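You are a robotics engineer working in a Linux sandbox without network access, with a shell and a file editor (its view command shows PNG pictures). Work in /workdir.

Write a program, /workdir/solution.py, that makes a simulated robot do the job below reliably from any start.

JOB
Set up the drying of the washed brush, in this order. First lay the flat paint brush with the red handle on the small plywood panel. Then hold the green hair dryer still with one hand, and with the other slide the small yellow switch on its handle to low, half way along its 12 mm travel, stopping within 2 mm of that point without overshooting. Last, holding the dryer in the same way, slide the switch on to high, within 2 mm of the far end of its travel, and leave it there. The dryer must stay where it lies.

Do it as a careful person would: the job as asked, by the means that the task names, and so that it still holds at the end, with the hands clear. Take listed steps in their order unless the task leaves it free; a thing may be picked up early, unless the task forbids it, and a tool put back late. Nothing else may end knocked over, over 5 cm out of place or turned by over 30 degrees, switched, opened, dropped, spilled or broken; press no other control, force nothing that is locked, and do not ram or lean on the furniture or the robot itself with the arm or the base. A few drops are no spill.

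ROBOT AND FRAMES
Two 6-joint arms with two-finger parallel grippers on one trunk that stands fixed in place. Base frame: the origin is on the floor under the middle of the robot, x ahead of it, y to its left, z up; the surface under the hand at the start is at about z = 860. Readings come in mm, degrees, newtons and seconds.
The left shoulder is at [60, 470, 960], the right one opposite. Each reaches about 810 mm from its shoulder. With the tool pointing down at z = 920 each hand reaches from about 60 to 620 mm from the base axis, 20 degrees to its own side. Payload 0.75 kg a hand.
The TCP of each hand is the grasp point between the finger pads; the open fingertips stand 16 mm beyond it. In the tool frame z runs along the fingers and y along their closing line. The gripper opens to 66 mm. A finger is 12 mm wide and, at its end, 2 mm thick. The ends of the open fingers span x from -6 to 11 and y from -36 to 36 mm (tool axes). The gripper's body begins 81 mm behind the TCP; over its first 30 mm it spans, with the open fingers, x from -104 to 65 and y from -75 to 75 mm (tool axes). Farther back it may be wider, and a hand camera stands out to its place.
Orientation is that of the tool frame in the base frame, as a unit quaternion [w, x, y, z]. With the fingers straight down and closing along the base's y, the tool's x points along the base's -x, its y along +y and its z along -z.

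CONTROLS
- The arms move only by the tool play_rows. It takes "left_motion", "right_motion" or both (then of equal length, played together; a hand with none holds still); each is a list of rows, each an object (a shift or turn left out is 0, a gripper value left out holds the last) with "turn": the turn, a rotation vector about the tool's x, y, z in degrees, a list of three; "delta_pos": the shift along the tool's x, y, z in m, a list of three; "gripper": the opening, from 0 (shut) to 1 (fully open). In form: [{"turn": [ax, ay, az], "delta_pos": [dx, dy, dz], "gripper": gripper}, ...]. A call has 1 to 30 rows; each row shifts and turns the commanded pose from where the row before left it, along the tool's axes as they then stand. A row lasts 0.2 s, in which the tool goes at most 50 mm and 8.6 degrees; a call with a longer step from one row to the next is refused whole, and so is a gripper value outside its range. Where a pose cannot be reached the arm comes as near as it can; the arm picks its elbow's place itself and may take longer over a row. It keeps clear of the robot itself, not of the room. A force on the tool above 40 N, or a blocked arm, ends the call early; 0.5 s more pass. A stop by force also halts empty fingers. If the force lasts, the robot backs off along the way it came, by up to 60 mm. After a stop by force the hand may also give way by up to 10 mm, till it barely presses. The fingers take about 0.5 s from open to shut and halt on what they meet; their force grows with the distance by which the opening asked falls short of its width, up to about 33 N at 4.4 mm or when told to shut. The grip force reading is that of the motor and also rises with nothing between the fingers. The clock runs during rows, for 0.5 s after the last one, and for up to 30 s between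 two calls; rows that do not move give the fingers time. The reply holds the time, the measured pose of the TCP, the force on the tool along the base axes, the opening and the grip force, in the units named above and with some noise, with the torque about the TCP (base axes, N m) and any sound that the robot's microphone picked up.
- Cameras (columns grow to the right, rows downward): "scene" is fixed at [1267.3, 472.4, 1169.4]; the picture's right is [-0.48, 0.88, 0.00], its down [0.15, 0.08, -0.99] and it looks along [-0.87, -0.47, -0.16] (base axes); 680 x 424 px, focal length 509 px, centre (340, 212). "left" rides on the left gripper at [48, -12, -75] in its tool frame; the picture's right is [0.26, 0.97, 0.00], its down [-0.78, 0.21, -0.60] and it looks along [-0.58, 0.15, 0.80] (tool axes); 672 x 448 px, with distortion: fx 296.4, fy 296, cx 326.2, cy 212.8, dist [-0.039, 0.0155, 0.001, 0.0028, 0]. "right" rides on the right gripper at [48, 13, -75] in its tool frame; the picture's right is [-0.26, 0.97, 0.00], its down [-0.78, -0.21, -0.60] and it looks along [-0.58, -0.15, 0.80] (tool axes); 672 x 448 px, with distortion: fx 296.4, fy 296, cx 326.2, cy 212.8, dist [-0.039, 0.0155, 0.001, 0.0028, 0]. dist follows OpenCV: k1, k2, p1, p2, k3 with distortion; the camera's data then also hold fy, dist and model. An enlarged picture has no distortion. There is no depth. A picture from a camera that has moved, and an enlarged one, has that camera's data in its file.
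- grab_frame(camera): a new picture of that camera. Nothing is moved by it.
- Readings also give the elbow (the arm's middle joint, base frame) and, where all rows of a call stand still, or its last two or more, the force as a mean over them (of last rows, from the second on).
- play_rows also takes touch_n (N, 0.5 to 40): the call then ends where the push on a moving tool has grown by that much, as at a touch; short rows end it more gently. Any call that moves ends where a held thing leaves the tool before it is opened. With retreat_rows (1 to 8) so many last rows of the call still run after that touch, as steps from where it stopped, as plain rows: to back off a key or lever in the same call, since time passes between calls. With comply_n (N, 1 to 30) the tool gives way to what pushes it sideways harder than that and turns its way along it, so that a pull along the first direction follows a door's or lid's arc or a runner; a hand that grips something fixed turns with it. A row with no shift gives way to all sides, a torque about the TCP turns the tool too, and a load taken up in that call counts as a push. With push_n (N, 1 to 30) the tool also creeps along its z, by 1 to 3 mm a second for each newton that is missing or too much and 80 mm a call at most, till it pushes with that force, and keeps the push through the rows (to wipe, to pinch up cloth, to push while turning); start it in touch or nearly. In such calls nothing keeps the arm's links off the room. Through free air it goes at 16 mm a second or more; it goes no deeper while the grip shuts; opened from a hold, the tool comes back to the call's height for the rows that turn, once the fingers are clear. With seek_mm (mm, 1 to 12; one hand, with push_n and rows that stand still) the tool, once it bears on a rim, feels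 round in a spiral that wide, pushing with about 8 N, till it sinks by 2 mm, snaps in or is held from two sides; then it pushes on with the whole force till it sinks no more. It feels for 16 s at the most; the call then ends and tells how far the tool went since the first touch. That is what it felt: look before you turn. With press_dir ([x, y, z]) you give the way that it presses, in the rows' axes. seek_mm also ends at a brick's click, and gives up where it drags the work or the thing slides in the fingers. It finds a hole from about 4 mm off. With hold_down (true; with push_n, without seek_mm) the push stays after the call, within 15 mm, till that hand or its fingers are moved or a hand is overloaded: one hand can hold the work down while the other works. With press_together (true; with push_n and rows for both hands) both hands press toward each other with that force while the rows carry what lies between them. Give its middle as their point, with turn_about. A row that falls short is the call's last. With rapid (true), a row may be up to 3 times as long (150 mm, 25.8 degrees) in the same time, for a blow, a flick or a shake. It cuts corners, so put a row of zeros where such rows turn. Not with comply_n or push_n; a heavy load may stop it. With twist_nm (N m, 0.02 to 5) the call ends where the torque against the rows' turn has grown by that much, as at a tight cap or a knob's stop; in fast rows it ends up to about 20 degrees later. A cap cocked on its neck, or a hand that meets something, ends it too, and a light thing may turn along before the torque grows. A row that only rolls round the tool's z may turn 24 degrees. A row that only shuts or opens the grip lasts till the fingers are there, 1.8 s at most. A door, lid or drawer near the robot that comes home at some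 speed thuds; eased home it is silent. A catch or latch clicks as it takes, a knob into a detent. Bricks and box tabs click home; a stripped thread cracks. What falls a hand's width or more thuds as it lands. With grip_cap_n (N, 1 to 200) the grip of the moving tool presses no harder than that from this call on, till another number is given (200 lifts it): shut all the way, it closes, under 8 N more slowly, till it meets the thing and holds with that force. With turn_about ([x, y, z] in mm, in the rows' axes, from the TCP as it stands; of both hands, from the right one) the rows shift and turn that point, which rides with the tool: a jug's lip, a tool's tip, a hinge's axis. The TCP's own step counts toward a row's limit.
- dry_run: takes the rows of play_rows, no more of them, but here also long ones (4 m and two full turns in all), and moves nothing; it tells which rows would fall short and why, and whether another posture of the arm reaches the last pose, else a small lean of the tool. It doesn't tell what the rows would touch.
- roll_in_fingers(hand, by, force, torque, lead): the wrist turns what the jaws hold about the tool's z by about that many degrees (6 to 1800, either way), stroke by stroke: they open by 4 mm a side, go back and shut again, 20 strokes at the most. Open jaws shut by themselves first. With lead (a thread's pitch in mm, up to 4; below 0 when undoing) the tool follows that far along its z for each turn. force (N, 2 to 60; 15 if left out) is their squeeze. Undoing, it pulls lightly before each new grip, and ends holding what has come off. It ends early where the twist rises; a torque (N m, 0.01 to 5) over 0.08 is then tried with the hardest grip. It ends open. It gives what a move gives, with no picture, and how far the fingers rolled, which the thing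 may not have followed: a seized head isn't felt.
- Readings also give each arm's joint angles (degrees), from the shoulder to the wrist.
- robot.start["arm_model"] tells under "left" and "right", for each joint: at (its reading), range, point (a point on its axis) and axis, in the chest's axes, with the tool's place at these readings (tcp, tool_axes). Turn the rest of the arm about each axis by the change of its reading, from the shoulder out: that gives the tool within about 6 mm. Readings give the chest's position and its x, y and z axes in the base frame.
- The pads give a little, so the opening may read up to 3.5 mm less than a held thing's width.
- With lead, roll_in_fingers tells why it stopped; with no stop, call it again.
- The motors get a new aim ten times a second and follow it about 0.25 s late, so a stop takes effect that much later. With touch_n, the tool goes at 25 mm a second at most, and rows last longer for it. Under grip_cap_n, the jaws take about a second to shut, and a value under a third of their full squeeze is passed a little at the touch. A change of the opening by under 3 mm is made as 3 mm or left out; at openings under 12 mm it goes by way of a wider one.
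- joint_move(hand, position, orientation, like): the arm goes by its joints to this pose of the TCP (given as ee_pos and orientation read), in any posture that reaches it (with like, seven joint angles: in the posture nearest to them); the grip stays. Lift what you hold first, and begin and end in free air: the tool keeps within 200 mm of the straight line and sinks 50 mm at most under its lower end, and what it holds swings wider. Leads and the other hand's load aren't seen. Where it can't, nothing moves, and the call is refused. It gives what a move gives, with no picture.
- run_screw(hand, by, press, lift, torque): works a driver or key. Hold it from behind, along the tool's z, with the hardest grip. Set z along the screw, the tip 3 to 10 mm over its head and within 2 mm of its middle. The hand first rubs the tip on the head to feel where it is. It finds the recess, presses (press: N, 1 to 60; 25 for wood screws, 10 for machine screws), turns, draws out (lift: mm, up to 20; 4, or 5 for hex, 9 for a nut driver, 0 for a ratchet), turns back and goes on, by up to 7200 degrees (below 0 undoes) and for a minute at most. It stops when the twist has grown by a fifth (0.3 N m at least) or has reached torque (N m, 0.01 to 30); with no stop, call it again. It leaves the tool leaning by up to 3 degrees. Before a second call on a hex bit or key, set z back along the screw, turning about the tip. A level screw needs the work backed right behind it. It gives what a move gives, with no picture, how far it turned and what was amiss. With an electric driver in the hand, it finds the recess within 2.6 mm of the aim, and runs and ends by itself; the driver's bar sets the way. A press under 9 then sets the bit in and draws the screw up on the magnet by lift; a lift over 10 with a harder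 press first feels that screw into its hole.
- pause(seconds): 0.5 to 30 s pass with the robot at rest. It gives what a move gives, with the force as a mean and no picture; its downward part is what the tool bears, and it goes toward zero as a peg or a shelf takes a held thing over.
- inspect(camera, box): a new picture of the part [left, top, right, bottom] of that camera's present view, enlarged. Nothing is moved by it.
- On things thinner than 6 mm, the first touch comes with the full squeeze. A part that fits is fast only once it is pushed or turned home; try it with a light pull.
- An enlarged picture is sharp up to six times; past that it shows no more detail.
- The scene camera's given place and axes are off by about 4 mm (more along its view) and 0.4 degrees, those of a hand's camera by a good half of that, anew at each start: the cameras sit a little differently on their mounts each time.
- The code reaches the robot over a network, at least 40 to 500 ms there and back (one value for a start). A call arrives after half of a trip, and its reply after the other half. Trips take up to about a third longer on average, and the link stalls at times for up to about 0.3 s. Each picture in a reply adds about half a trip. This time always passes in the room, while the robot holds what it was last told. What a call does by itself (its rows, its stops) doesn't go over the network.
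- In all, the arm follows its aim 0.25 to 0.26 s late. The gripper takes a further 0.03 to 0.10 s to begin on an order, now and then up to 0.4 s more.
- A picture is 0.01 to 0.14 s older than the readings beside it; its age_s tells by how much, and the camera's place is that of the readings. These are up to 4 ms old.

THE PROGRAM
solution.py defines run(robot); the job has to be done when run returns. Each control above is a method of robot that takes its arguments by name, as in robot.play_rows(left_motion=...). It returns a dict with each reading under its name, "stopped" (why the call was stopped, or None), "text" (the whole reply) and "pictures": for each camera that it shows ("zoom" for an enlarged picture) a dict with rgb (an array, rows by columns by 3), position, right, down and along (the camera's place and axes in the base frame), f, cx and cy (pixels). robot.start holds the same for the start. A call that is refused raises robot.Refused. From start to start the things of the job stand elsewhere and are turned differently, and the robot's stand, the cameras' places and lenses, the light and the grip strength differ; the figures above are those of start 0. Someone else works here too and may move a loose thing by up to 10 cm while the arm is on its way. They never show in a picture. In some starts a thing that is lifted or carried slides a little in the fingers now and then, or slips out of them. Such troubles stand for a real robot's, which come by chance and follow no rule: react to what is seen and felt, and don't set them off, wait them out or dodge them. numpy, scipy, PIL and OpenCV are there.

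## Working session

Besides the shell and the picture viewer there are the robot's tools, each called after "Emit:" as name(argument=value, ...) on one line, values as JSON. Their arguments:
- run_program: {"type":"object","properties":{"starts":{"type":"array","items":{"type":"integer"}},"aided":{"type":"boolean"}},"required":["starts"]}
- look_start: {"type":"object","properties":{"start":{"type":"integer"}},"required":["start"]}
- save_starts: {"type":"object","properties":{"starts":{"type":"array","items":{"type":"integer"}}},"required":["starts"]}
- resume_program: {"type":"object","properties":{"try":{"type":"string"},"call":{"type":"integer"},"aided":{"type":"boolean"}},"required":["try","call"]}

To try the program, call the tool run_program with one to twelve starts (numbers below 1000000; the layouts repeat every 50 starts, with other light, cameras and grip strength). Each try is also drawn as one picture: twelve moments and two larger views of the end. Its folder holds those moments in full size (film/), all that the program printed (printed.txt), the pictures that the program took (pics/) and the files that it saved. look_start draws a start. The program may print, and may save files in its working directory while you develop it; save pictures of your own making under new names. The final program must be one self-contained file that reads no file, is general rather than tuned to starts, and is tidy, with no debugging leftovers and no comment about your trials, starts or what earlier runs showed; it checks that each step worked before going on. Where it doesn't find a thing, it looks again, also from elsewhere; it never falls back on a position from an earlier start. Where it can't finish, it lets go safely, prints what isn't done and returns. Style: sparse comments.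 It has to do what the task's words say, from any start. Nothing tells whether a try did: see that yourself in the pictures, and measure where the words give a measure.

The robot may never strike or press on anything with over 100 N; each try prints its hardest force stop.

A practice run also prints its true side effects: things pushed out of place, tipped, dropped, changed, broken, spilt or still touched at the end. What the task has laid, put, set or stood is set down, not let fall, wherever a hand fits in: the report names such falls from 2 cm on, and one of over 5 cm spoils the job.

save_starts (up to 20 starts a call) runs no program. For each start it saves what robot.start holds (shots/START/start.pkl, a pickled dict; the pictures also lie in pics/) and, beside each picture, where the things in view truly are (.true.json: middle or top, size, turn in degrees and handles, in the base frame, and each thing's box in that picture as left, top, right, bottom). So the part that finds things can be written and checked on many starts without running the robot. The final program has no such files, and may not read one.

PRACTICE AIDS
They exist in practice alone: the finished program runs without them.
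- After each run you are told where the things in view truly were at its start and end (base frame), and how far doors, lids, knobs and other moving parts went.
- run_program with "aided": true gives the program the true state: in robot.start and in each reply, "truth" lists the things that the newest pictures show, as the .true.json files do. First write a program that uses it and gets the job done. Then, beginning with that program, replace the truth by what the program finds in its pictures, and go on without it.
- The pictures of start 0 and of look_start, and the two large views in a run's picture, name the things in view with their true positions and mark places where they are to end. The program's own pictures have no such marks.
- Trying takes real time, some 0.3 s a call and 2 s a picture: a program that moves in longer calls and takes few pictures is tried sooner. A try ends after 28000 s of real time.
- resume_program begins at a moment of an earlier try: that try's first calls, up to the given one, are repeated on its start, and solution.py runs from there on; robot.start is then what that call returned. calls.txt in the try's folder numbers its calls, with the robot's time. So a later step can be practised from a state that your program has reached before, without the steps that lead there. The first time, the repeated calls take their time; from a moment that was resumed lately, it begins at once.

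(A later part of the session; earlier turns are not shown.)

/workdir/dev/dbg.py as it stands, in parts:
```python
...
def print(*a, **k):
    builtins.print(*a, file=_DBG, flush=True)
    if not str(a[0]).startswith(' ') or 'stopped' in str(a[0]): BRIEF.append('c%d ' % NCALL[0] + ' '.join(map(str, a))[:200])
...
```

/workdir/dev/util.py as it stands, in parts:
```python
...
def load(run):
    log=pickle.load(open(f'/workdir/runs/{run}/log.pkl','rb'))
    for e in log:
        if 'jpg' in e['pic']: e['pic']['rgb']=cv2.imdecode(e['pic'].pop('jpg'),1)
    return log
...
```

```bash
cd /workdir; cat src/b_shapes.py src/c_vision.py
```

```text
# ---------------------------------------------------------------- shapes: lists of (colour, layer, convex points)

def rounded(a, b, r, n=5):
    t = np.linspace(0, np.pi / 2, n)
    return np.vstack([np.c_[sa * (a - r) + r * np.cos(t + k * np.pi / 2), sb * (b - r) + r * np.sin(t + k * np.pi / 2)]
                      for k, (sa, sb) in enumerate([(1, 1), (-1, 1), (-1, -1), (1, -1)])])


def block(xs, ys, zs):
    return np.array(list(itertools.product(xs, ys, zs)), float)


def slices(sections, axis):
    return np.vstack([np.insert(outline, axis, at, axis=1) for at, outline in sections])


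# The dryer's frame lies on the handle's top, under the switch at off: y along the slide, x to the barrel's rear.
BARREL_Y, BARREL_Z = 79.0, -16.0
BARREL = [(43.5, 34.8), (29.5, 38.9), (-2.4, 40), (-23.5, 39.2), (-73.4, 29.1), (-101.8, 25.9), (-126.5, 24.5)]
SWITCH_BACK = -6.5
DRYER_SLOPE = 7.9


def dryer_shape():
    t = np.linspace(0, 2 * np.pi, 48, endpoint=False)
    rings = [(x, np.c_[BARREL_Y + r * np.cos(t), BARREL_Z + r * np.sin(t)]) for x, r in BARREL]
    section = rounded(19.1, 15.9, 11.3)
    handle = [(y, section * k + [0, -15.9]) for y, k in ((50, 1), (-20, 1), (-81.5, 1), (-89.6, 0.835), (-93, 0.45))]
    knob = [(z, rounded(6.03 - i, 6.52 - i, 2.14 - i, 4)) for z, i in ((0.9, 2.1), (1.5, 0.62), (2.9, 0), (5.9, 0),
                                                                         (6.75, 0.16), (7.45, 0.62), (7.9, 1.3), (8.05, 2.1))]
    return [('yellow', 2, slices(knob, 2)), ('plate', 1, block((-8, 8), (-12, 26), (0, 0.8))),
            ('green', 0, slices(handle, 1))] + [('green', 3, slices(rings[a:b], 0)) for a, b in ((0, 5), (4, 6), (5, 7))]


HANDLE = [(-110.5, 2.4), (-108.3, 7), (-105.2, 10.3), (-100, 13.1), (-90.4, 14.6), (-80.7, 15.3), (-71, 15), (-61.3, 13.85),
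          (-42, 10.8), (-29, 9.75), (-22.5, 10.6), (-13, 14.35), (-3.2, 18.9), (6.5, 21.8), (16.4, 23.8)]


def half_width(x):
    return np.interp(x, *np.transpose(HANDLE), right=25.3)


def brush_gaps(places):
    """How far places, as x + iy in the brush's frame, lie outside its outline."""
    return np.maximum(abs(places.real) - 110, abs(places.imag) - half_width(places.real))


def brush_shape():
    cuts = [(x, rounded(w, min(w, 7.2), min(w, 6.5), 4)) for x, w in HANDLE]
    return [('red', 0, slices(cuts[a:b], 0)) for a, b in ((0, 9), (8, 10), (9, 11), (10, 12), (11, 15))] + [
        ('steel', 0, slices([(x, rounded(25.3, 8.3, 6)) for x in (17.5, 54)], 0)),
        ('bristle', 0, slices([(x, rounded(25.5, 7, 3)) for x in (54, 110.3)], 0))]


DRYER, BRUSH = dryer_shape(), brush_shape()
PANEL = [('wood', 0, block((-125, 125), (-100, 100), (-18, 0)))]


def fingers(width, length=25, start=0):
    """The two wedges of the gripper in the tool frame, from their tips back."""
    return [('finger', 0, np.array([[x, side * (width / 2 + y), 16 - d] for d in (start, length)
                                    for x in (8.7 + 0.18 * d, -1.2 - 0.35 * d) for y in (0.1 * d - 0.36, 1.25 + 0.53 * d)]))
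            for side in (1, -1)]


# For keeping clear, things and arms are sets of balls: rows of x, y, z, radius.
DRYER_BALLS = np.array([(x, BARREL_Y, BARREL_Z, r) for x, r in ((15, 43), (-15, 41), (-45, 36), (-72, 31), (-92, 29), (-110, 29))]
                       + [(0, y, BARREL_Z, 19) for y in range(-78, 50, 18)], float)
BRUSH_BALLS = np.array([(x, 0, 0, 12) for x in range(-100, -10, 20)]
                       + [(x, y, 0, 12) for x in range(0, 110, 25) for y in (-15, 15)], float)
FINGER_BALLS = [(3.5, 1.5, 11, 6), (3, 5, -3, 9), (2, 9, -22, 14), (2, 15, -50, 22)]
HAND_BALLS = np.array([(0, y, -88, 24) for y in (-56, -28, 0, 28, 56)] + [
    (30, 0, -112, 26), (0, 0, -122, 38), (-52, 0, -130, 28), (-88, 0, -122, 28), (0, 0, -165, 38), (0, 0, -200, 40)], float)


def moved_balls(pose, balls):
    return np.c_[pose(balls[:, :3]), balls[:, 3]]


def ball_gaps(balls, others):
    return (np.linalg.norm(balls[:, None, :3] - others[:, :3], axis=2) - others[:, 3]).min(1) - balls[:, 3]


def box_gaps(balls, pose, low, high):
    local = pose.inv(balls[:, :3])
    return np.linalg.norm(local - np.clip(local, low, high), axis=1) - balls[:, 3]


# ---------------------------------------------------------------- pictures

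ROUGH = {'bristle': 0.8, 'red': 0.3, 'green': 0.2, 'wood': 0.4}  # mm by which an outline may stray from its shape


def ramp(value, low, high):
    return np.clip((value - low) / (high - low), 0, 1).astype(np.float32)


def white_of(rgb):
    """The colour of the table's paper: the bright pixels, less those as yellow as the panel."""
    pixels = cv2.blur(rgb, (5, 5))[::3, ::3].reshape(-1, 3).astype(float) + 1
    pixels = pixels[(np.log(pixels[:, 1] / pixels[:, 2]) < 0.3) & (pixels.max(1) < 250)]
    return np.median(pixels[pixels[:, 1] >= np.percentile(pixels[:, 1], 75)], axis=0)


class View:
    """A picture without distortion, with its camera and a map of how well each pixel fits each colour."""

    def __init__(self, picture, white, camera=None):
        rgb, self.f, self.centre = picture['rgb'], picture['f'], np.array([picture['cx'], picture['cy']])
        if 'dist' in picture:
            lens = np.array([[self.f, 0, picture['cx']], [0, picture['fy'], picture['cy']], [0, 0, 1]])
            plain = np.array([[self.f, 0, picture['cx']], [0, self.f, picture['cy']], [0, 0, 1]])
            maps = cv2.initUndistortRectifyMap(lens, np.float64(picture['dist']), None, plain, rgb.shape[1::-1], cv2.CV_32FC1)
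            rgb = cv2.remap(rgb, *maps, cv2.INTER_CUBIC, borderMode=cv2.BORDER_REPLICATE)
        axes = np.column_stack([picture['right'], picture['down'], picture['along']])
        self.camera = camera or Pose(picture['position'], Rotation.from_matrix(axes).as_matrix())
        self.size = np.array(rgb.shape[1::-1])
        self.sharp = cv2.GaussianBlur(rgb.astype(np.float32), (0, 0), 0.6)
        soft = cv2.GaussianBlur(rgb.astype(np.float32), (0, 0), 1.1) / white.astype(np.float32)
        r, g, b = cv2.split(np.log(soft + 0.03))
        self.light = soft[..., 1]
        green, lit = ramp(g - r, 0.01, 0.11), ramp(soft.max(2), 0.06, 0.12)
        red = ramp(r - g, 0.25, 0.65) * ramp(g - b, 0.45, 0.3)
        self.colour = {'green': green * lit, 'plate': 1 - green, 'yellow': ramp(g - b, 0.15, 0.55), 'red': red * lit,
                       'wood': ramp(g - b, 0.08, 0.28) * ramp(r - g, 0.04, 0.14) * lit * (1 - red),
                       'bristle': ramp(self.light, 0.5, 0.2), 'finger': ramp(self.light, 0.6, 0.3)}
        self.hidden = np.zeros(rgb.shape[:2], np.uint8)

    def project(self, points):
        local = self.camera.inv(points)
        return local[..., :2] / np.maximum(local[..., 2:], 1) * self.f + self.centre

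    def on_plane(self, uv, z):
        ray = self.camera.R @ np.r_[(uv - self.centre) / self.f, 1]
        return self.camera.p + ray * (z - self.camera.p[2]) / min(ray[2], -1e-3)

    def hull(self, points):
        points = points[self.camera.inv(points)[:, 2] > 8]
        if len(points) < 3:
            return points[:0], np.zeros((0, 2))
        uv = self.project(points)
        order = cv2.convexHull(uv.astype(np.float32), returnPoints=False)[:, 0]
        return points[order], uv[order]

    def paint(self, clouds, scale=1.0):
        mask = np.zeros((self.size[::-1] * scale).astype(int), np.uint8)
        for points in clouds:
            uv = self.hull(points)[1]
            if len(uv) > 2:
                cv2.fillConvexPoly(mask, np.clip(uv * scale * 8, -2e5, 2e5).astype(np.int32), 1, shift=3)
        return mask

    def hide(self, clouds, margin):
        self.hidden |= cv2.dilate(self.paint(clouds), np.ones((2 * margin + 1,) * 2, np.uint8))

    def hide_balls(self, balls):
        for (u, v), depth, r in zip(self.project(balls[:, :3]), self.camera.inv(balls[:, :3])[:, 2], balls[:, 3]):
            if depth > r + 10:
                cv2.circle(self.hidden, (int(u), int(v)), int(self.f * (r + 3) / depth), 1, -1)

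    def box(self, points, margin):
        uv = self.project(points)
        low, high = uv.min(0), uv.max(0)
        size = self.size * np.clip(max((high - low + 2 * margin) / self.size), 1 / 6, 1)
        corner = np.clip((low + high - size) / 2, 0, self.size - size)
        return [int(v) for v in (*corner, *(corner + size))]


def sample(image, uv):
    uv = uv.astype(np.float32)
    return cv2.remap(image, uv[..., 0], uv[..., 1], cv2.INTER_LINEAR, borderMode=cv2.BORDER_REPLICATE)


def within(polygon, uv):
    if len(polygon) < 3:
        return np.zeros(len(uv), bool)
    edge, rel = np.roll(polygon, -1, 0) - polygon, uv[:, None] - polygon
    return (edge[:, 0] * rel[..., 1] - edge[:, 1] * rel[..., 0] >= 0).all(1)


def placed(shape, pose, slide=0.0):
    return [pose(points + slide * Y * (colour == 'yellow')) for colour, _, points in shape]


def outline(view, shape, pose, slide):
    """Per part, the points of its outline that ought to show, and the outline's normals in the picture."""
    hulls = [view.hull(points) for points in placed(shape, pose, slide)]
    for k, ((colour, layer, _), (corners, uv)) in enumerate(zip(shape, hulls)):
        if colour not in view.colour or len(uv) < 3:
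            continue
        edge = np.roll(uv, -1, 0) - uv
        length = np.linalg.norm(edge, axis=1) + 1e-9
        ends = np.cumsum(length)
        at = np.arange(0, ends[-1], np.clip(ends[-1] / 80, 2, 8))
        i = np.searchsorted(ends, at, 'right')
        share = (1 - (ends[i] - at) / length[i])[:, None]
        depth = view.camera.inv(corners)[:, 2:]
        j = (i + 1) % len(uv)
        share = share * depth[i] / (share * depth[i] + (1 - share) * depth[j])
        points = corners[i] + share * (corners[j] - corners[i])
        normals = np.c_[edge[i, 1], -edge[i, 0]] / length[i, None]
        pixels = view.project(points)
        keep = ((pixels > 4) & (pixels < view.size - 5)).all(1)
        keep[keep] = view.hidden[tuple(pixels[keep].round().astype(int).T[::-1])] == 0
        for m, (_, other_layer, _) in enumerate(shape):
            if m != k and (other_layer >= layer or shape[m][0] == colour):
                keep[keep] = ~within(hulls[m][1], (pixels + 1.5 * normals)[keep])
        if keep.any():
            yield colour, points[keep], normals[keep]


def find_edges(view, colour, pixels, normals, reach, pitch):
    """How far along each normal the colour ends, and whether it does; it may fade over some eight steps of the pitch."""
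    steps = np.arange(-reach - 10 * pitch, reach + 10.01 * pitch, pitch)
    lines = pixels[:, None] + steps[:, None] * normals[:, None]
    total = np.cumsum(sample(view.colour[colour], lines), axis=1)
    fall = (2 * total[:, 8:-8] - total[:, :-16] - total[:, 16:]) / 8
    best = np.argmax(fall * (1 - 0.3 * (steps[8:-8] / (reach + 1)) ** 2), axis=1)
    rows = np.arange(len(pixels))[:, None]
    near = best[:, None] + 8 + np.arange(-3, 6)
    contrast = np.linalg.norm(np.gradient(sample(view.sharp, lines), axis=1), axis=2)[rows, near]
    weight = np.maximum(contrast - 0.7 * contrast.max(1, keepdims=True), 0) + 1e-9
    offset = (steps[near] * weight).sum(1) / weight.sum(1)
    covered = sample(view.hidden, (pixels + offset[:, None] * normals)[:, None])[:, 0]
    return offset, (fall[rows[:, 0], best] > 0.4) & (covered == 0)


class Fit:
    """Fits a shape's pose, and the slide of its switch, to the edges in a view."""

    def __init__(self, view, shape, pose, prior, reaches, slide=0.0):
        self.view, self.shape, self.pose, self.slide = view, shape, pose, slide
        for reach in reaches:
            self.match(reach)
            for _ in range(3):
                self.step(prior)
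        self.match(reaches[-1])

    def match(self, reach):
        view, self.pairs, hits = self.view, [], {}
        for colour, points, normals in outline(view, self.shape, self.pose, self.slide):
            pixels, per_mm = view.project(points), view.f / view.camera.inv(points)[:, 2].mean()
            pitch = np.clip(0.6 * per_mm, 0.5, 1.25) if colour == 'green' and per_mm < 4.5 else 0.5
            offset, found = find_edges(view, colour, pixels, normals, int(np.clip(reach * per_mm, 2, 90)), pitch)
            close = abs(offset) < 1.5 + 0.01 * math.sqrt(view.f * per_mm) + 0.15 * per_mm
            hits.setdefault(colour, []).extend(found & close)
            sliding = Y * (colour == 'yellow')
            own = self.pose.inv(points[found]) - self.slide * sliding
            spread = math.hypot(0.5, ROUGH.get(colour, 0.08) * per_mm, 0.15 * reach * per_mm)
            self.pairs.append((own, sliding, normals[found], (pixels + offset[:, None] * normals)[found], spread))
        self.count = {colour: int(np.sum(hit)) for colour, hit in hits.items()}
        self.share = {colour: float(np.mean(hit)) for colour, hit in hits.items()}

    def moved(self, x):
        return self.pose.twisted(x[:6]), self.slide + x[6]

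    def step(self, prior):
        def errors(x):
            pose, slide = self.moved(x)
            misses = [((self.view.project(pose(own + slide * sliding)) - seen) * normals).sum(1) / spread
                      for own, sliding, normals, seen, spread in self.pairs]
            return np.concatenate(misses + [prior(pose)])

        now = errors(np.zeros(7))
        slope = np.column_stack([(errors(0.01 * e) - now) / 0.01 for e in np.eye(7)])
        n = sum(len(pair[0]) for pair in self.pairs)
        weight = np.ones(len(now))
        weight[:n] = 0.3 / (1 + (now[:n] / 2) ** 2) ** 2
        normal = slope.T @ (slope * weight[:, None]) + np.eye(7) * 0.002
        self.pose, self.slide = self.moved(-np.linalg.solve(normal, slope.T @ (weight * now)))

    def shows(self, colour, count, share=0.6):
        return self.count.get(colour, 0) >= count and self.share[colour] >= share


class Thing:
    """A thing that lies on the table: its shape, main colour, height and slope, and how far it may rock to one side."""

    def __init__(self, name, shape, colour, height, slope=0.0, rock=0.0):
        self.name, self.shape, self.colour, self.height, self.slope, self.rock = name, shape, colour, height, slope, rock
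        corners = np.vstack([points for _, _, points in shape])
        self.middle = (corners.min(0) + corners.max(0)) / 2
        self.pose = self.mark = None

    def lying(self, x, y, yaw):
        return Pose((x, y, TABLE + self.height), rot(Z, yaw) @ rot(X, self.slope) @ rot(Y, -self.rock / 2))

    def resting(self, pose):
        return self.lying(*pose.p[:2], heading(pose.R[:, 1]) - 90)

    def prior(self, tilt, height):
        def errors(pose):
            off = to_vector(self.resting(pose).R.T @ pose.R)
            return [off[0] / tilt, off[1] / math.hypot(tilt, self.rock / 2), (pose.p[2] - TABLE - self.height) / height]
        return errors

    def guesses(self, view):
        """Rough poses, best first, from the overlap of the shape with patches of its colour."""
        mask = ((view.colour[self.colour] > 0.6) & (view.hidden == 0)).astype(np.uint8)
        mask = cv2.morphologyEx(mask, cv2.MORPH_OPEN, np.ones((3, 3), np.uint8))
        mask = cv2.morphologyEx(mask, cv2.MORPH_CLOSE, np.ones((9, 9), np.uint8))
        count, labels, stats, centres = cv2.connectedComponentsWithStats(cv2.dilate(mask, np.ones((7, 7), np.uint8)))
        clouds = [points[::max(1, len(points) // 50) | 1] for colour, _, points in self.shape if colour == self.colour]
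        middle = np.vstack(clouds).mean(0)
        spots = {k: view.on_plane(centres[k], self.lying(0, 0, 0)(middle)[2]) for k in range(1, count) if stats[k, 4] > 120}
        spots = {k: p for k, p in spots.items() if 120 < p[0] < 900 and abs(p[1]) < 850}
        mask = mask * np.isin(labels, list(spots))
        seen = cv2.resize(mask.astype(np.float32), None, fx=0.5, fy=0.5, interpolation=cv2.INTER_AREA)
        clear = view.hidden[::2, ::2] == 0

        def overlap(x):
            pose = self.lying(x[0], x[1], x[2])
            pose = pose.shifted(-(pose.R @ middle) * [1, 1, 0])
            drawn = (view.paint([pose(points) for points in clouds], 0.5) > 0) & clear
            both = seen[drawn].sum()
            return both / (seen.sum() + drawn.sum() - both + 1), pose

        def climb(x):
            best = overlap(x)
            for size in (24, 12, 6, 3):
                for _ in range(6):
                    steps = [sign * size * e for e in np.diag([1, 1, 0.7]) for sign in (1, -1)]
                    trial, step = max(((overlap(x + step), step) for step in steps), key=lambda t: t[0][0])
                    if trial[0] <= best[0]:
                        break
                    best, x = trial, x + step
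            return best

        found = sorted((climb(np.array([*spots[k][:2], yaw])) for k in sorted(spots, key=lambda k: -stats[k, 4])[:2]
                        for yaw in range(0, 360, 45)), key=lambda f: -f[0])
        if spots and self.pose:
            found.insert(0, climb(np.array([*self.pose(middle)[:2], self.pose.yaw])))
        least = max([0.2] + [0.7 * score for score, _ in found])
        found = [pose for score, pose in found if score > least]
        return [pose for i, pose in enumerate(found) if not any(np.less(pose.gap(other), 15).all() for other in found[:i])][:5]

    def find(self, view, tilt, height):
        fits = [Fit(view, self.shape, pose, self.prior(tilt, height), (12, 8, 5, 3, 2)) for pose in self.guesses(view)]
        fits = [fit for fit in fits if fit.shows(self.colour, 25, 0.45)]
        return max(fits, key=lambda fit: sum(fit.count.values()), default=None)


def near(pose, mm, degrees):
    return lambda other: np.r_[(other.p - pose.p) / mm, to_vector(pose.R.T @ other.R) / degrees]


def flank_shifts(view, dryer, points):
    """How far along the slide the sharpest edge lies from each point in the dryer's frame, and whether nothing hides it."""
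    steps = np.arange(-3, 3, 0.05)
    lines = view.project(dryer(points[:, None] + steps[:, None] * Y))
    contrast = np.linalg.norm(np.gradient(sample(view.sharp, lines), axis=1), axis=2)
    weight = np.maximum(contrast - 0.7 * contrast.max(1, keepdims=True), 0) + 1e-9
    clear = ~sample(view.hidden, lines).any(1) & ((lines > 0) & (lines < view.size)).all((1, 2))
    return weight @ steps / weight.sum(1), clear


BENDS = np.array(list(itertools.product(np.sinh(np.linspace(-2.5, 2.5, 21)) / 28, repeat=2)))  # radians a step, near and far


def find_cord(view, brush, dryer):
    """Follows the thin dark line round the brush, also where it doesn't show; gives it as x + iy in the brush's frame."""
    x, y = np.meshgrid(np.arange(-300, 301.0), np.arange(-300, 301.0))
    uv, grid = view.project(brush(np.dstack([x, y, 0 * x]))), x + 1j * y
    covered = (sample(view.hidden | view.paint(placed(DRYER, dryer)), uv) > 0) | ((uv < 0) | (uv > view.size)).any(2)
    light = sample(view.sharp[..., 0], uv) + 4
    light = np.where(covered, 0, light / np.percentile(light[~covered], 80)).astype(np.float32)

    def shows(places, ways):
        middle, left, right = (sample(light, np.dstack([p.real, p.imag]) + 300) for p in (places + k * ways for k in (0, 6j, -6j)))
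        return ramp(np.minimum(left, right) - 1.3 * middle, 0.05, 0.3) - 2 * ramp(middle, 0.35, 0.55)

    def follow(place, way):
        line, total = [place], [0]
        for _ in range(80):
            ways = way * np.exp(1j * np.cumsum(np.repeat(BENDS, (6, 14), axis=1), axis=1))
            places = line[-1] + 4 * np.cumsum(ways, axis=1)
            scores = shows(places, ways)
            best = np.argmax(scores @ 0.93 ** np.arange(20) - 4 * abs(BENDS).sum(1))
            way = ways[best, 0]
            line.append(places[best, 0])
            total.append(total[-1] + scores[best, 0] - 0.05)
        return np.array(line[:np.flatnonzero(np.array(total) > max(total) - 0.6)[-1] + 1]), max(total)

    cord, ways = np.array([1000j]), np.exp(1j * np.radians(np.arange(0, 180, 10)))
    for _ in range(4):
        starts = np.r_[0, grid[::2, ::2][((light > 0) & (light < 0.36) & (abs(brush_gaps(grid) - 75) < 65))[::2, ::2]]]
        scores = np.array([shows(starts[:, None] + np.arange(-12, 13, 3) * way, way).mean(1) for way in ways])
        way, k = np.unravel_index(scores.argmax(), scores.shape)
        if scores[way, k] < 0.7:
            break
        lines, totals = zip(*(follow(starts[k], sign * ways[way]) for sign in (1, -1)))
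        cv2.polylines(light, [np.int32(np.c_[line.real, line.imag] + 300) for line in lines], False, 0, 12)
        if sum(totals) > 10:
            cord = np.concatenate([cord, *lines])
    return cord
```

```bash
cd /workdir; ls runs/037_start13; cat runs/037_start13/printed.txt; cat runs/037_start13/dbg.txt | cut -c1-220 | tail -70
```

```text
calls.txt
dbg.txt
f001_find_dryer.jpg
f002_find_panel.jpg
f003_find_panel.jpg
f004_find_dryer.jpg
f005_find_dryer.jpg
f006_find_brush.jpg
f007_find_brush.jpg
f008_cord.jpg
f009_fit_brush.jpg
f010_fit_brush.jpg
f011_cord.jpg
f012_find_brush.jpg
f013_find_brush.jpg
f014_find_brush.jpg
f015_cord.jpg
f016_fit_brush.jpg
f017_fit_brush.jpg
f018_cord.jpg
f019_find_brush.jpg
f020_find_brush.jpg
f021_cord.jpg
f022_fit_brush.jpg
f023_fit_brush.jpg
f024_cord.jpg
f025_find_panel.jpg
f026_find_panel.jpg
f027_find_panel.jpg
f028_find_brush.jpg
film
film.png
log.pkl
pics
printed.txt
solution.py
x36/66 | right ferrule | c43 DROP right 0.6 [ 455.8  -82.7 1035.1] | c45 Brush: dropped. | g-11 | g4 | x-92/49 | slid | g23 | x-76/50 | left handle | laid c152
  straddle 36 [-0.4  0.  -0.9]
 go c18-19 0.0s right [ -8.8   7.  102.5  26.   71.2  83.7] miss [ 0.4 -1.6  4.8] w 66.0
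 settle c19-21 0.0s right miss [-1.3  1.3  0.4  0.4  0.3  0.2] lag [ 1.3  0.7 -7.8]
  f009 c22 fit brush [ 464.6 -384.8  870.6] -101.2 up [ 0.3 -0. ] err [-0.4  0.2  2.6 -0.3  0.1  0.8] {'red': (85, 1.0), 'bristle': (24, 0.39)}
 settle c22-25 0.0s right miss [-0.8 -0.5 -1.4 -0.3  0.1 -0.3] lag [1.5 0.8 5.3]
  f010 c26 fit brush [ 464.5 -384.7  870. ] -101.2 up [-0.1 -0.1] err [-0.5  0.3  2.   0.1  0.1  0.8] {'red': (67, 1.0), 'bristle': (26, 0.43)}
  f011 cord gap 980.1 {-92: 986, -76: 985, -60: 986, -44: 989, -30: 990, 26: 975, 36: 975, 46: 975, 70: 975}
 jaws c27-28 0.0s right (66.0,) w 66.0 F 0.2
 settle c28-29 0.0s right miss [-0.5  1.4 -1.8  0.2  0.1 -0.1] lag [ 1.5 -0.   5.2]
 lower c29-39 0.0s right True tip [ 458.  -420.3  865.2] F [3.7, -3.0, 12.7]
 jaws c40-41 0.0s right (0,) w 50.2 F 29.2
 take c40-41 0.0s (None, 'right ferrule in hand [36.8 -0.3 -4.5]', 'true', array([ -6.9, -35.7,  -2.6]))
DROP right 0.6 [ 455.8  -82.7 1035.1]
 jaws c43-44 0.0s right (66.0,) w 66.0 F 0.0
 jaws c44-45 0.0s right (0,) w 0.0 F 22.9
Brush: dropped.
 jaws c45-46 0.0s right (66.0,) w 66.0 F 0.2
 go c46-47 0.0s right [ -0.  -16.6  99.8   0.   96.7 103.7] miss [-4.3 -1.   2.3] w 66.0
  f012 c48 find brush [398.4  15.8 864.4] -144.7 up [0.2 0.5] err [-62.6  50.8 -37.6  -0.4  -0.4 -62.7] {'red': (45, 0.51), 'bristle': (5, 0.12)}
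 go c48-49 0.0s left [ -56.5    9.4   63.6    1.6   76.9 -153.1] miss [ 2.2 -4.8 -2.9] w 66.0
  f013 c50 find brush [472.1 -39.6 875.4] -74.3 up [-0.1 -0.1] err [ 11.1  -4.6 -26.6   0.1   0.1   7.7] {'red': (123, 0.98), 'bristle': (0, 0.0)}
 go c50-51 0.0s left [ -54.5    1.9   85.1    3.3   48.  -154.6] miss [-0.4  3.4  8.9] w 66.0
  f014 c52 find brush [468.7 -43.3 879.1] -75.4 up [ 1.1 -0.8] err [  7.7  -8.3 -22.9  -1.2   0.6   6.6] {'red': (125, 0.98), 'bristle': (0, 0.0)}
  f015 cord gap -11.0 {-92: 25, -76: 10, -60: -4, -44: -11, -30: 0, 26: 28, 36: 35, 46: 41, 70: 55}
  slides [(np.float64(5.4), -92, array([-160.,    0.]), 45), (np.float64(5.6), -92, array([-180.,    0.]), 45), (np.float64(5.6), -92, array([-150.,   55.]), 30)]
  straddle -92 [ 0.3 -0.  -1. ]
 go c52-53 0.0s left [ -43.1   31.2   62.5  -11.4   70.8 -145.6] miss [ 2.5 -0.3 -4.1] w 66.0
 settle c53-54 0.0s left miss [ 1.2 -0.5 -1.4  0.1 -0.1  0.2] lag [-3.2  0.8  4.7]
  f016 c55 fit brush [462.3 -44.9 880.8] -81.8 up [ 2.9 -0.5] err [  1.3  -9.9 -21.2  -2.9   0.    0.2] {'red': (113, 0.97)}
 settle c55-58 0.0s left miss [-0.6 -0.4  1.1  0.1  0.3 -0.5] lag [-0.  -2.   8.6]
  f017 c59 fit brush [459.7 -46.7 882. ] -83.7 up [ 4.  -0.1] err [ -1.3 -11.7 -20.   -4.   -0.4  -1.7] {'red': (73, 0.91)}
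  f018 cord gap 4.1 {-92: 29, -76: 11, -60: 3, -44: 6, -30: 18, 26: 91, 36: 92, 46: 106, 70: 142}
 jaws c60-61 0.0s left (np.float64(48.7),) w 49.0 F 0.1
 settle c61-62 0.0s left miss [ 1.5 -1.1 -0.5 -0.5 -0.2 -0.4] lag [-1.6 -1.   7.4]
 lower c62-78 0.0s left True tip [449.4  43.2 863.8] F [-0.4, 1.3, 15.1]
 jaws c79-80 0.0s left (0,) w 29.0 F 28.8
 lower c83-93 0.0s left True tip [472.5 198.6 864.3] F [2.9, -5.9, 29.8]
 jaws c94-95 0.0s left (43.0,) w 40.3 F 0.1
 go c97-98 0.0s left [  -0.   -16.6   99.8    0.    96.7 -124.6] miss [-4.9  0.   3.6] w 42.7
 jaws c98-99 0.0s left (66.0,) w 65.8 F 0.1
 slide_clear c52-99 1.4s (None, True)
  f019 c100 find brush [507.7 118.3 865.3] -64.9 up [ 0.4 -0.1] err [ 0.7 -3.7 -2.7 -0.3 -0.1  0.1] {'red': (50, 0.75), 'bristle': (38, 0.86)}
 go c100-101 0.0s left [ -41.3   10.1   62.7    1.6   77.2 -153.1] miss [ 3.8 -3.6 -3. ] w 65.8
  f020 c102 find brush [508.  118.  870.7] -64.1 up [-1. -1.] err [ 1.  -4.   2.7  0.5  1.3  0.9] {'red': (114, 1.0), 'bristle': (61, 0.97)}
  f021 cord gap 23.4 {-92: 186, -76: 164, -60: 148, -44: 133, -30: 121, 26: 69, 36: 62, 46: 56, 70: 42}
  straddle -76 [ 0.4 -0.  -0.9]
 go c102-103 0.0s left [ -26.6   13.6   92.5  -18.2   56.3 -134.9] miss [ 0.3  2.8 -8.2] w 65.8
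 settle c103-104 0.0s left miss [ 0.3  1.3 -1.9  0.5  0.   0.1] lag [-0.5 -3.6  8.4]
  f022 c105 fit brush [508.4 118.1 869.3] -64.7 up [-0.2 -0.5] err [ 1.4 -3.9  1.3  0.   0.5  0.3] {'red': (153, 1.0)}
 settle c105-107 0.0s left miss [-0.7 -1.3 -2.6 -0.3  0.3 -0.7] lag [ 1.5 -1.1  8.8]
  f023 c108 fit brush [508.9 118.1 868.6] -64.8 up [-0.4 -0.2] err [ 1.9 -3.9  0.6  0.3  0.3  0.2] {'red': (141, 1.0)}
  f024 cord gap 980.1 {-92: 986, -76: 985, -60: 986, -44: 989, -30: 990, 26: 975, 36: 975, 46: 975, 70: 975}
 jaws c109-110 0.0s left (np.float64(50.30927835051546),) w 50.9 F 0.0
 settle c110-112 0.0s left miss [ 0.1 -0.1  1.  -0.   0.6 -0.1] lag [-1.4  0.4  4.2]
 lower c112-124 0.0s left True tip [477.  187.5 864. ] F [-8.4, 6.0, 12.7]
 jaws c125-126 0.0s left (0,) w 30.2 F 29.2
 take c125-126 0.0s (None, 'left handle in hand [-76.7   2.2  -5.1]', 'true', array([-29.9,  66.4,  -3.9]))
 go c127-128 0.0s left [ -10.9  -10.4  129.5  -25.5   46.1 -117.6] miss [ 0.7  2.3 -5.9] w 30.2
  f025 c129 find panel [386.6 339.3 874. ] 129.8 up [-0.3 -0. ] err [  -1.4   -3.7   -4.     0.3   -0.3 -179.2] {'wood': (68, 0.85)}
 go c129-130 0.0s left [   2.1  -18.   136.8  -26.7   48.4 -112.3] miss [-1.4  2.  -4.6] w 30.2
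  f026 c131 find panel [386.5 339.5 874.1] 129.7 up [-0.3 -0.1] err [  -1.5   -3.5   -3.9    0.3   -0.2 -179.3] {'wood': (70, 0.88)}
 settle c131-132 0.0s left miss [ 0.3 -0.2 -2.4  0.1  0.   0.4] lag [ 0.7 -1.5  5. ]
 lower c132-144 0.0s left True tip [349.6 405.  882.2] F [-4.1, 4.7, 16.9]
 jaws c145-146 0.0s left (66.0,) w 66.0 F 0.1
 go c148-149 0.0s left [  -0.   -16.6   99.8    0.    96.7 -109.6] miss [ 2.7 -2.1  1.3] w 66.0
 jaws c149-150 0.0s left (66.0,) w 66.0 F 0.1
 go c150-151 0.0s left [ -24.3   -6.4   79.3    1.    92.1 -153.7] miss [ 3.3 -3.7 -1.8] w 66.0
  f027 c152 find panel [392.4 338.4 878.8] -49.1 up [-0.1  0.6] err [ 5.4 -4.6  0.8  0.5 -0.4  0.9] {'wood': (80, 0.98)}
  f028 c152 find brush [397.5 345.4 889.7] -49.7 up [ 0.4 -0. ] err [ 2.5 -1.6  3.7 -0.3 -0.2  1.3] {'red': (120, 1.0), 'bristle': (64, 1.0)}
 check_laid c150-152 0.5s None
```

View /workdir/runs/037_start13/film.png

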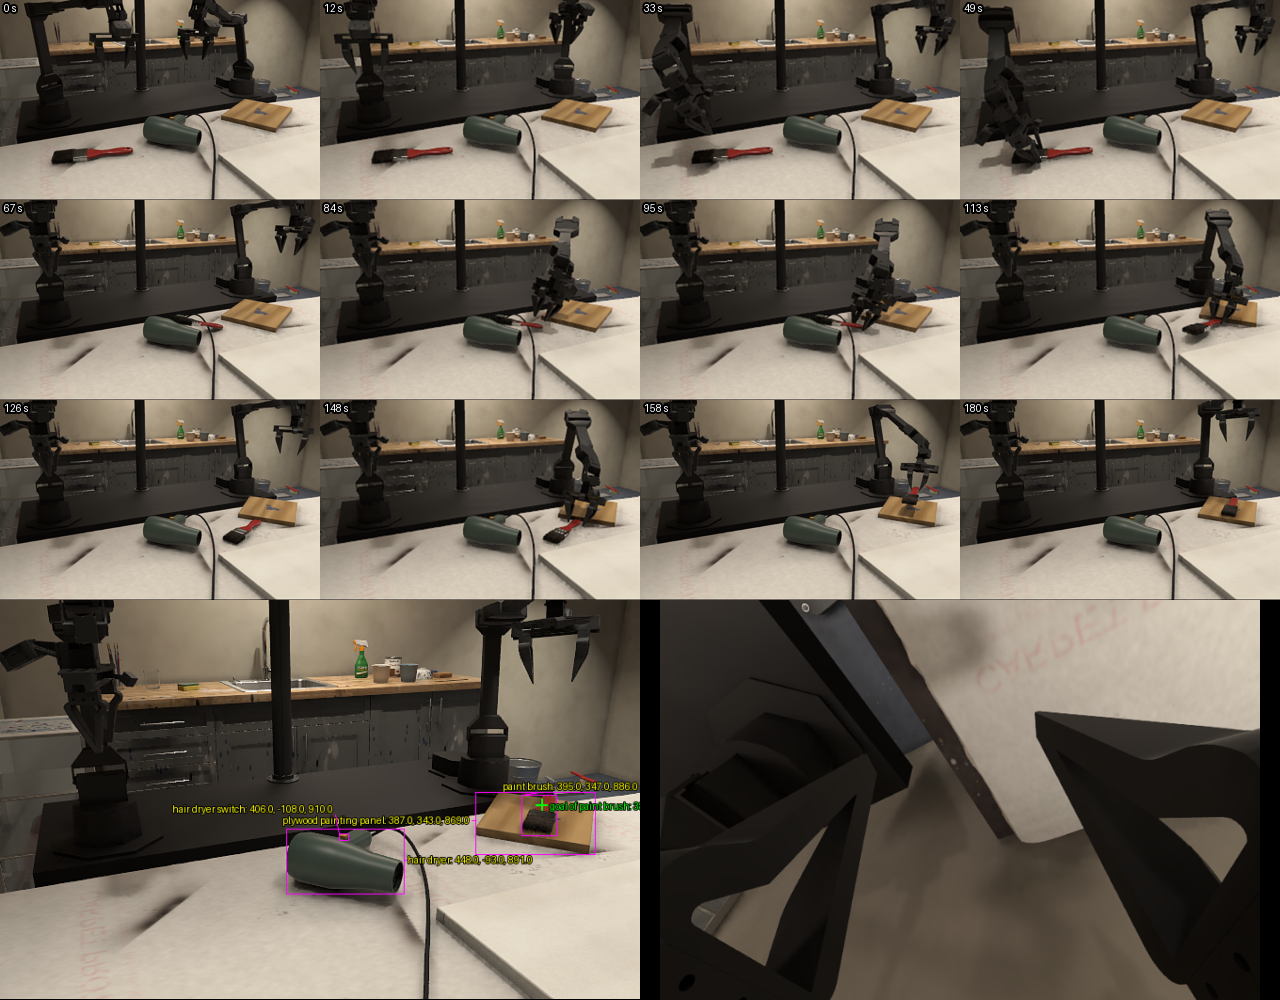

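```bash
cd /workdir; head -20 runs/037_start13/dbg.txt | cut -c1-220; python3 - <<'E'
import pickle
L=pickle.load(open('runs/037_start13/log.pkl','rb'))
for l in L:
    t=l['truth'].get('plywood painting panel'); b=l['truth'].get('paint brush')
    print(l['cam'], l['state']['clock'], t and (t['centre'], t['yaw']), b and (b['centre'], b['yaw'], b.get('tilt')))
E
```

```text
  f001 c1 find dryer [ 411.1 -114.6  904.3] -140.6 up [-0.1  7.4] err [ 4.8 -7.1 -0.8  0.3  0.   0.4] {'yellow': (10, 1.0), 'plate': (3, 0.5), 'green': (128, 0.86)}
  f002 c1 find panel [400.2 268.5 872.9] 120.6 up [-0.2 -0.1] err [  -3.8   -1.5   -5.1    0.2   -0.2 -179.4] {'wood': (79, 0.99)}
 go c1-2 0.0s left [-61.6  27.6  44.5   0.  108.6 -31.5] miss [0.3 0.2 0.2] w 66.0
 go c3-4 0.0s right [37.5 -5.6 90.3  0.1 95.8 67.4] miss [0.4 0.3 0.2] w 66.0
 go c5-6 0.0s right [37.5 -5.6 90.3  0.1 95.8  7.1] miss [0.3 0.2 0.1] w 66.0
 go c7-8 0.0s right [ -0.  -16.6  99.8   0.   96.7   7.3] miss [-3.9  0.   1.7] w 66.0
 go c8-9 0.0s left [-40.7  -1.   74.1   0.  106.9 -40. ] miss [-2.2  0.4  4.3] w 66.0
  f003 c10 find panel [412.5 296.  878.2] 122.5 up [ 2.7 -1.7] err [   8.5   26.     0.2    0.1    4.9 -177.4] {'wood': (83, 1.0)}
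 learn c10-10 0.0s True left panel L [ 0.  -0.2 -0.3 -2.3 -1.3  0. ] R [0. 0. 0. 0. 0. 0.] up [ 0.1 -0. ] err [   7.4    2.7    0.1   -0.     0.1 -178.1] lens [ 48.4 -12.4 -76.2] True
 go c10-11 0.0s left [-61.6  33.1  43.6   3.2  73.4 -96.2] miss [ 1.  -3.9 -3.1] w 66.0
  f004 c12 find dryer [ 406.7 -113.7  906.4] -139.7 up [0.  7.5] err [ 0.5 -6.2  1.3  0.1  0.1  1.3] {'yellow': (30, 1.0), 'plate': (61, 0.94), 'green': (190, 0.99)}
 learn c12-12 0.0s True left dryer L [ 0.  -0.2 -0.4 -2.4 -1.5 -0.3] R [0. 0. 0. 0. 0. 0.] up [0.4 7.9] err [ 0.5 -7.7  1.9 -0.4  0.2  1.5] lens [ 48.4 -12.4 -76.2] True
 go c12-13 0.0s left [ -0.  -16.6  99.8   0.   96.7 -96.3] miss [-3.5 -0.7  4.3] w 66.0
 go c13-14 0.0s right [ 48.4  25.5  47.3  -1.2  92.2 124.5] miss [ 1.6  1.7 -0.7] w 66.0
  f005 c15 find dryer [ 401.5 -104.7  904.7] -140.6 up [0.1 6.2] err [-4.7  2.8 -0.4  1.1  1.   0.4] {'yellow': (27, 1.0), 'plate': (57, 0.95), 'green': (188, 1.0)}
 learn c15-15 0.0s True right dryer L [ 0.1 -0.2 -0.3 -2.4 -1.5  0.2] R [ 0.  -0.2 -0.  -1.4  0.6 -0.9] up [0.1 7.9] err [ 0.7 -6.8  1.9 -0.2 -0.   1. ] lens [ 48.8  12.6 -75.8] True
  f006 c16 find brush [ 470.2 -386.3  865.6] -102.8 up [-0.1 -1. ] err [ 5.2 -1.3 -2.4  0.3  1.  -0.8] {'red': (92, 0.88), 'bristle': (56, 0.93)}
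 go c16-17 0.0s right [ 15.1   6.6  61.7  -0.9  96.7 153.3] miss [-5.6 -1.4  8.2] w 66.0
  f007 c18 find brush [ 463.6 -386.8  869. ] -101.2 up [0.4 0.2] err [-1.4 -1.8  1.  -0.4 -0.1  0.8] {'red': (124, 1.0), 'bristle': (57, 0.93)}
  f008 cord gap 980.1 {-92: 986, -76: 985, -60: 986, -44: 989, -30: 990, 26: 975, 36: 975, 46: 975, 70: 975}
scene 0.0 ([404.0, 270.0, 869.0], -60.0) ([465.0, -385.0, 868.0], -102.0, 0)
left 2.8 ([404.0, 270.0, 869.0], -60.0) ([465.0, -385.0, 868.0], -102.0, 0)
right 4.6 ([404.0, 270.0, 869.0], -60.0) ([465.0, -385.0, 868.0], -102.0, 0)
right 7.3 ([404.0, 270.0, 869.0], -60.0) ([465.0, -385.0, 868.0], -102.0, 0)
left 12.3 ([404.0, 270.0, 869.0], -60.0) ([465.0, -385.0, 868.0], -102.0, 0)
left 15.8 ([404.0, 270.0, 869.0], -60.0) ([465.0, -385.0, 868.0], -102.0, 0)
right 26.1 ([404.0, 270.0, 869.0], -60.0) ([465.0, -385.0, 868.0], -102.0, 0)
scene 26.1 ([404.0, 270.0, 869.0], -60.0) ([465.0, -385.0, 868.0], -102.0, 0)
right 30.2 ([404.0, 270.0, 869.0], -60.0) ([465.0, -385.0, 868.0], -102.0, 0)
right 34.8 ([404.0, 270.0, 869.0], -60.0) ([465.0, -385.0, 868.0], -102.0, 0)
right 38.4 ([404.0, 270.0, 869.0], -60.0) ([465.0, -385.0, 868.0], -102.0, 0)
right 38.4 ([404.0, 270.0, 869.0], -60.0) ([465.0, -385.0, 868.0], -102.0, 0)
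scene 67.3 ([404.0, 270.0, 869.0], -60.0) ([461.0, -35.0, 902.0], -82.0, 20)
left 72.3 ([404.0, 270.0, 869.0], -60.0) ([461.0, -35.0, 902.0], -82.0, 20)
left 74.0 ([404.0, 270.0, 869.0], -60.0) ([461.0, -35.0, 902.0], -82.0, 20)
left 77.8 ([404.0, 270.0, 869.0], -60.0) ([461.0, -35.0, 902.0], -82.0, 20)
left 81.2 ([404.0, 270.0, 869.0], -60.0) ([461.0, -35.0, 902.0], -82.0, 20)
left 81.2 ([404.0, 270.0, 869.0], -60.0) ([461.0, -35.0, 902.0], -82.0, 20)
scene 126.0 ([388.0, 343.0, 869.0], -51.0) ([507.0, 122.0, 868.0], -65.0, 0)
left 130.1 ([388.0, 343.0, 869.0], -51.0) ([507.0, 122.0, 868.0], -65.0, 0)
left 133.8 ([388.0, 343.0, 869.0], -51.0) ([507.0, 122.0, 868.0], -65.0, 0)
left 136.3 ([388.0, 343.0, 869.0], -51.0) ([507.0, 122.0, 868.0], -65.0, 0)
left 136.3 ([388.0, 343.0, 869.0], -51.0) ([507.0, 122.0, 868.0], -65.0, 0)
scene 156.3 ([388.0, 343.0, 869.0], -51.0) ([408.0, 272.0, 935.0], -60.0, 3)
scene 158.3 ([388.0, 343.0, 869.0], -51.0) ([395.0, 344.0, 934.0], -52.0, 2)
left 179.7 ([387.0, 343.0, 869.0], -50.0) ([395.0, 347.0, 886.0], -51.0, 0)
```

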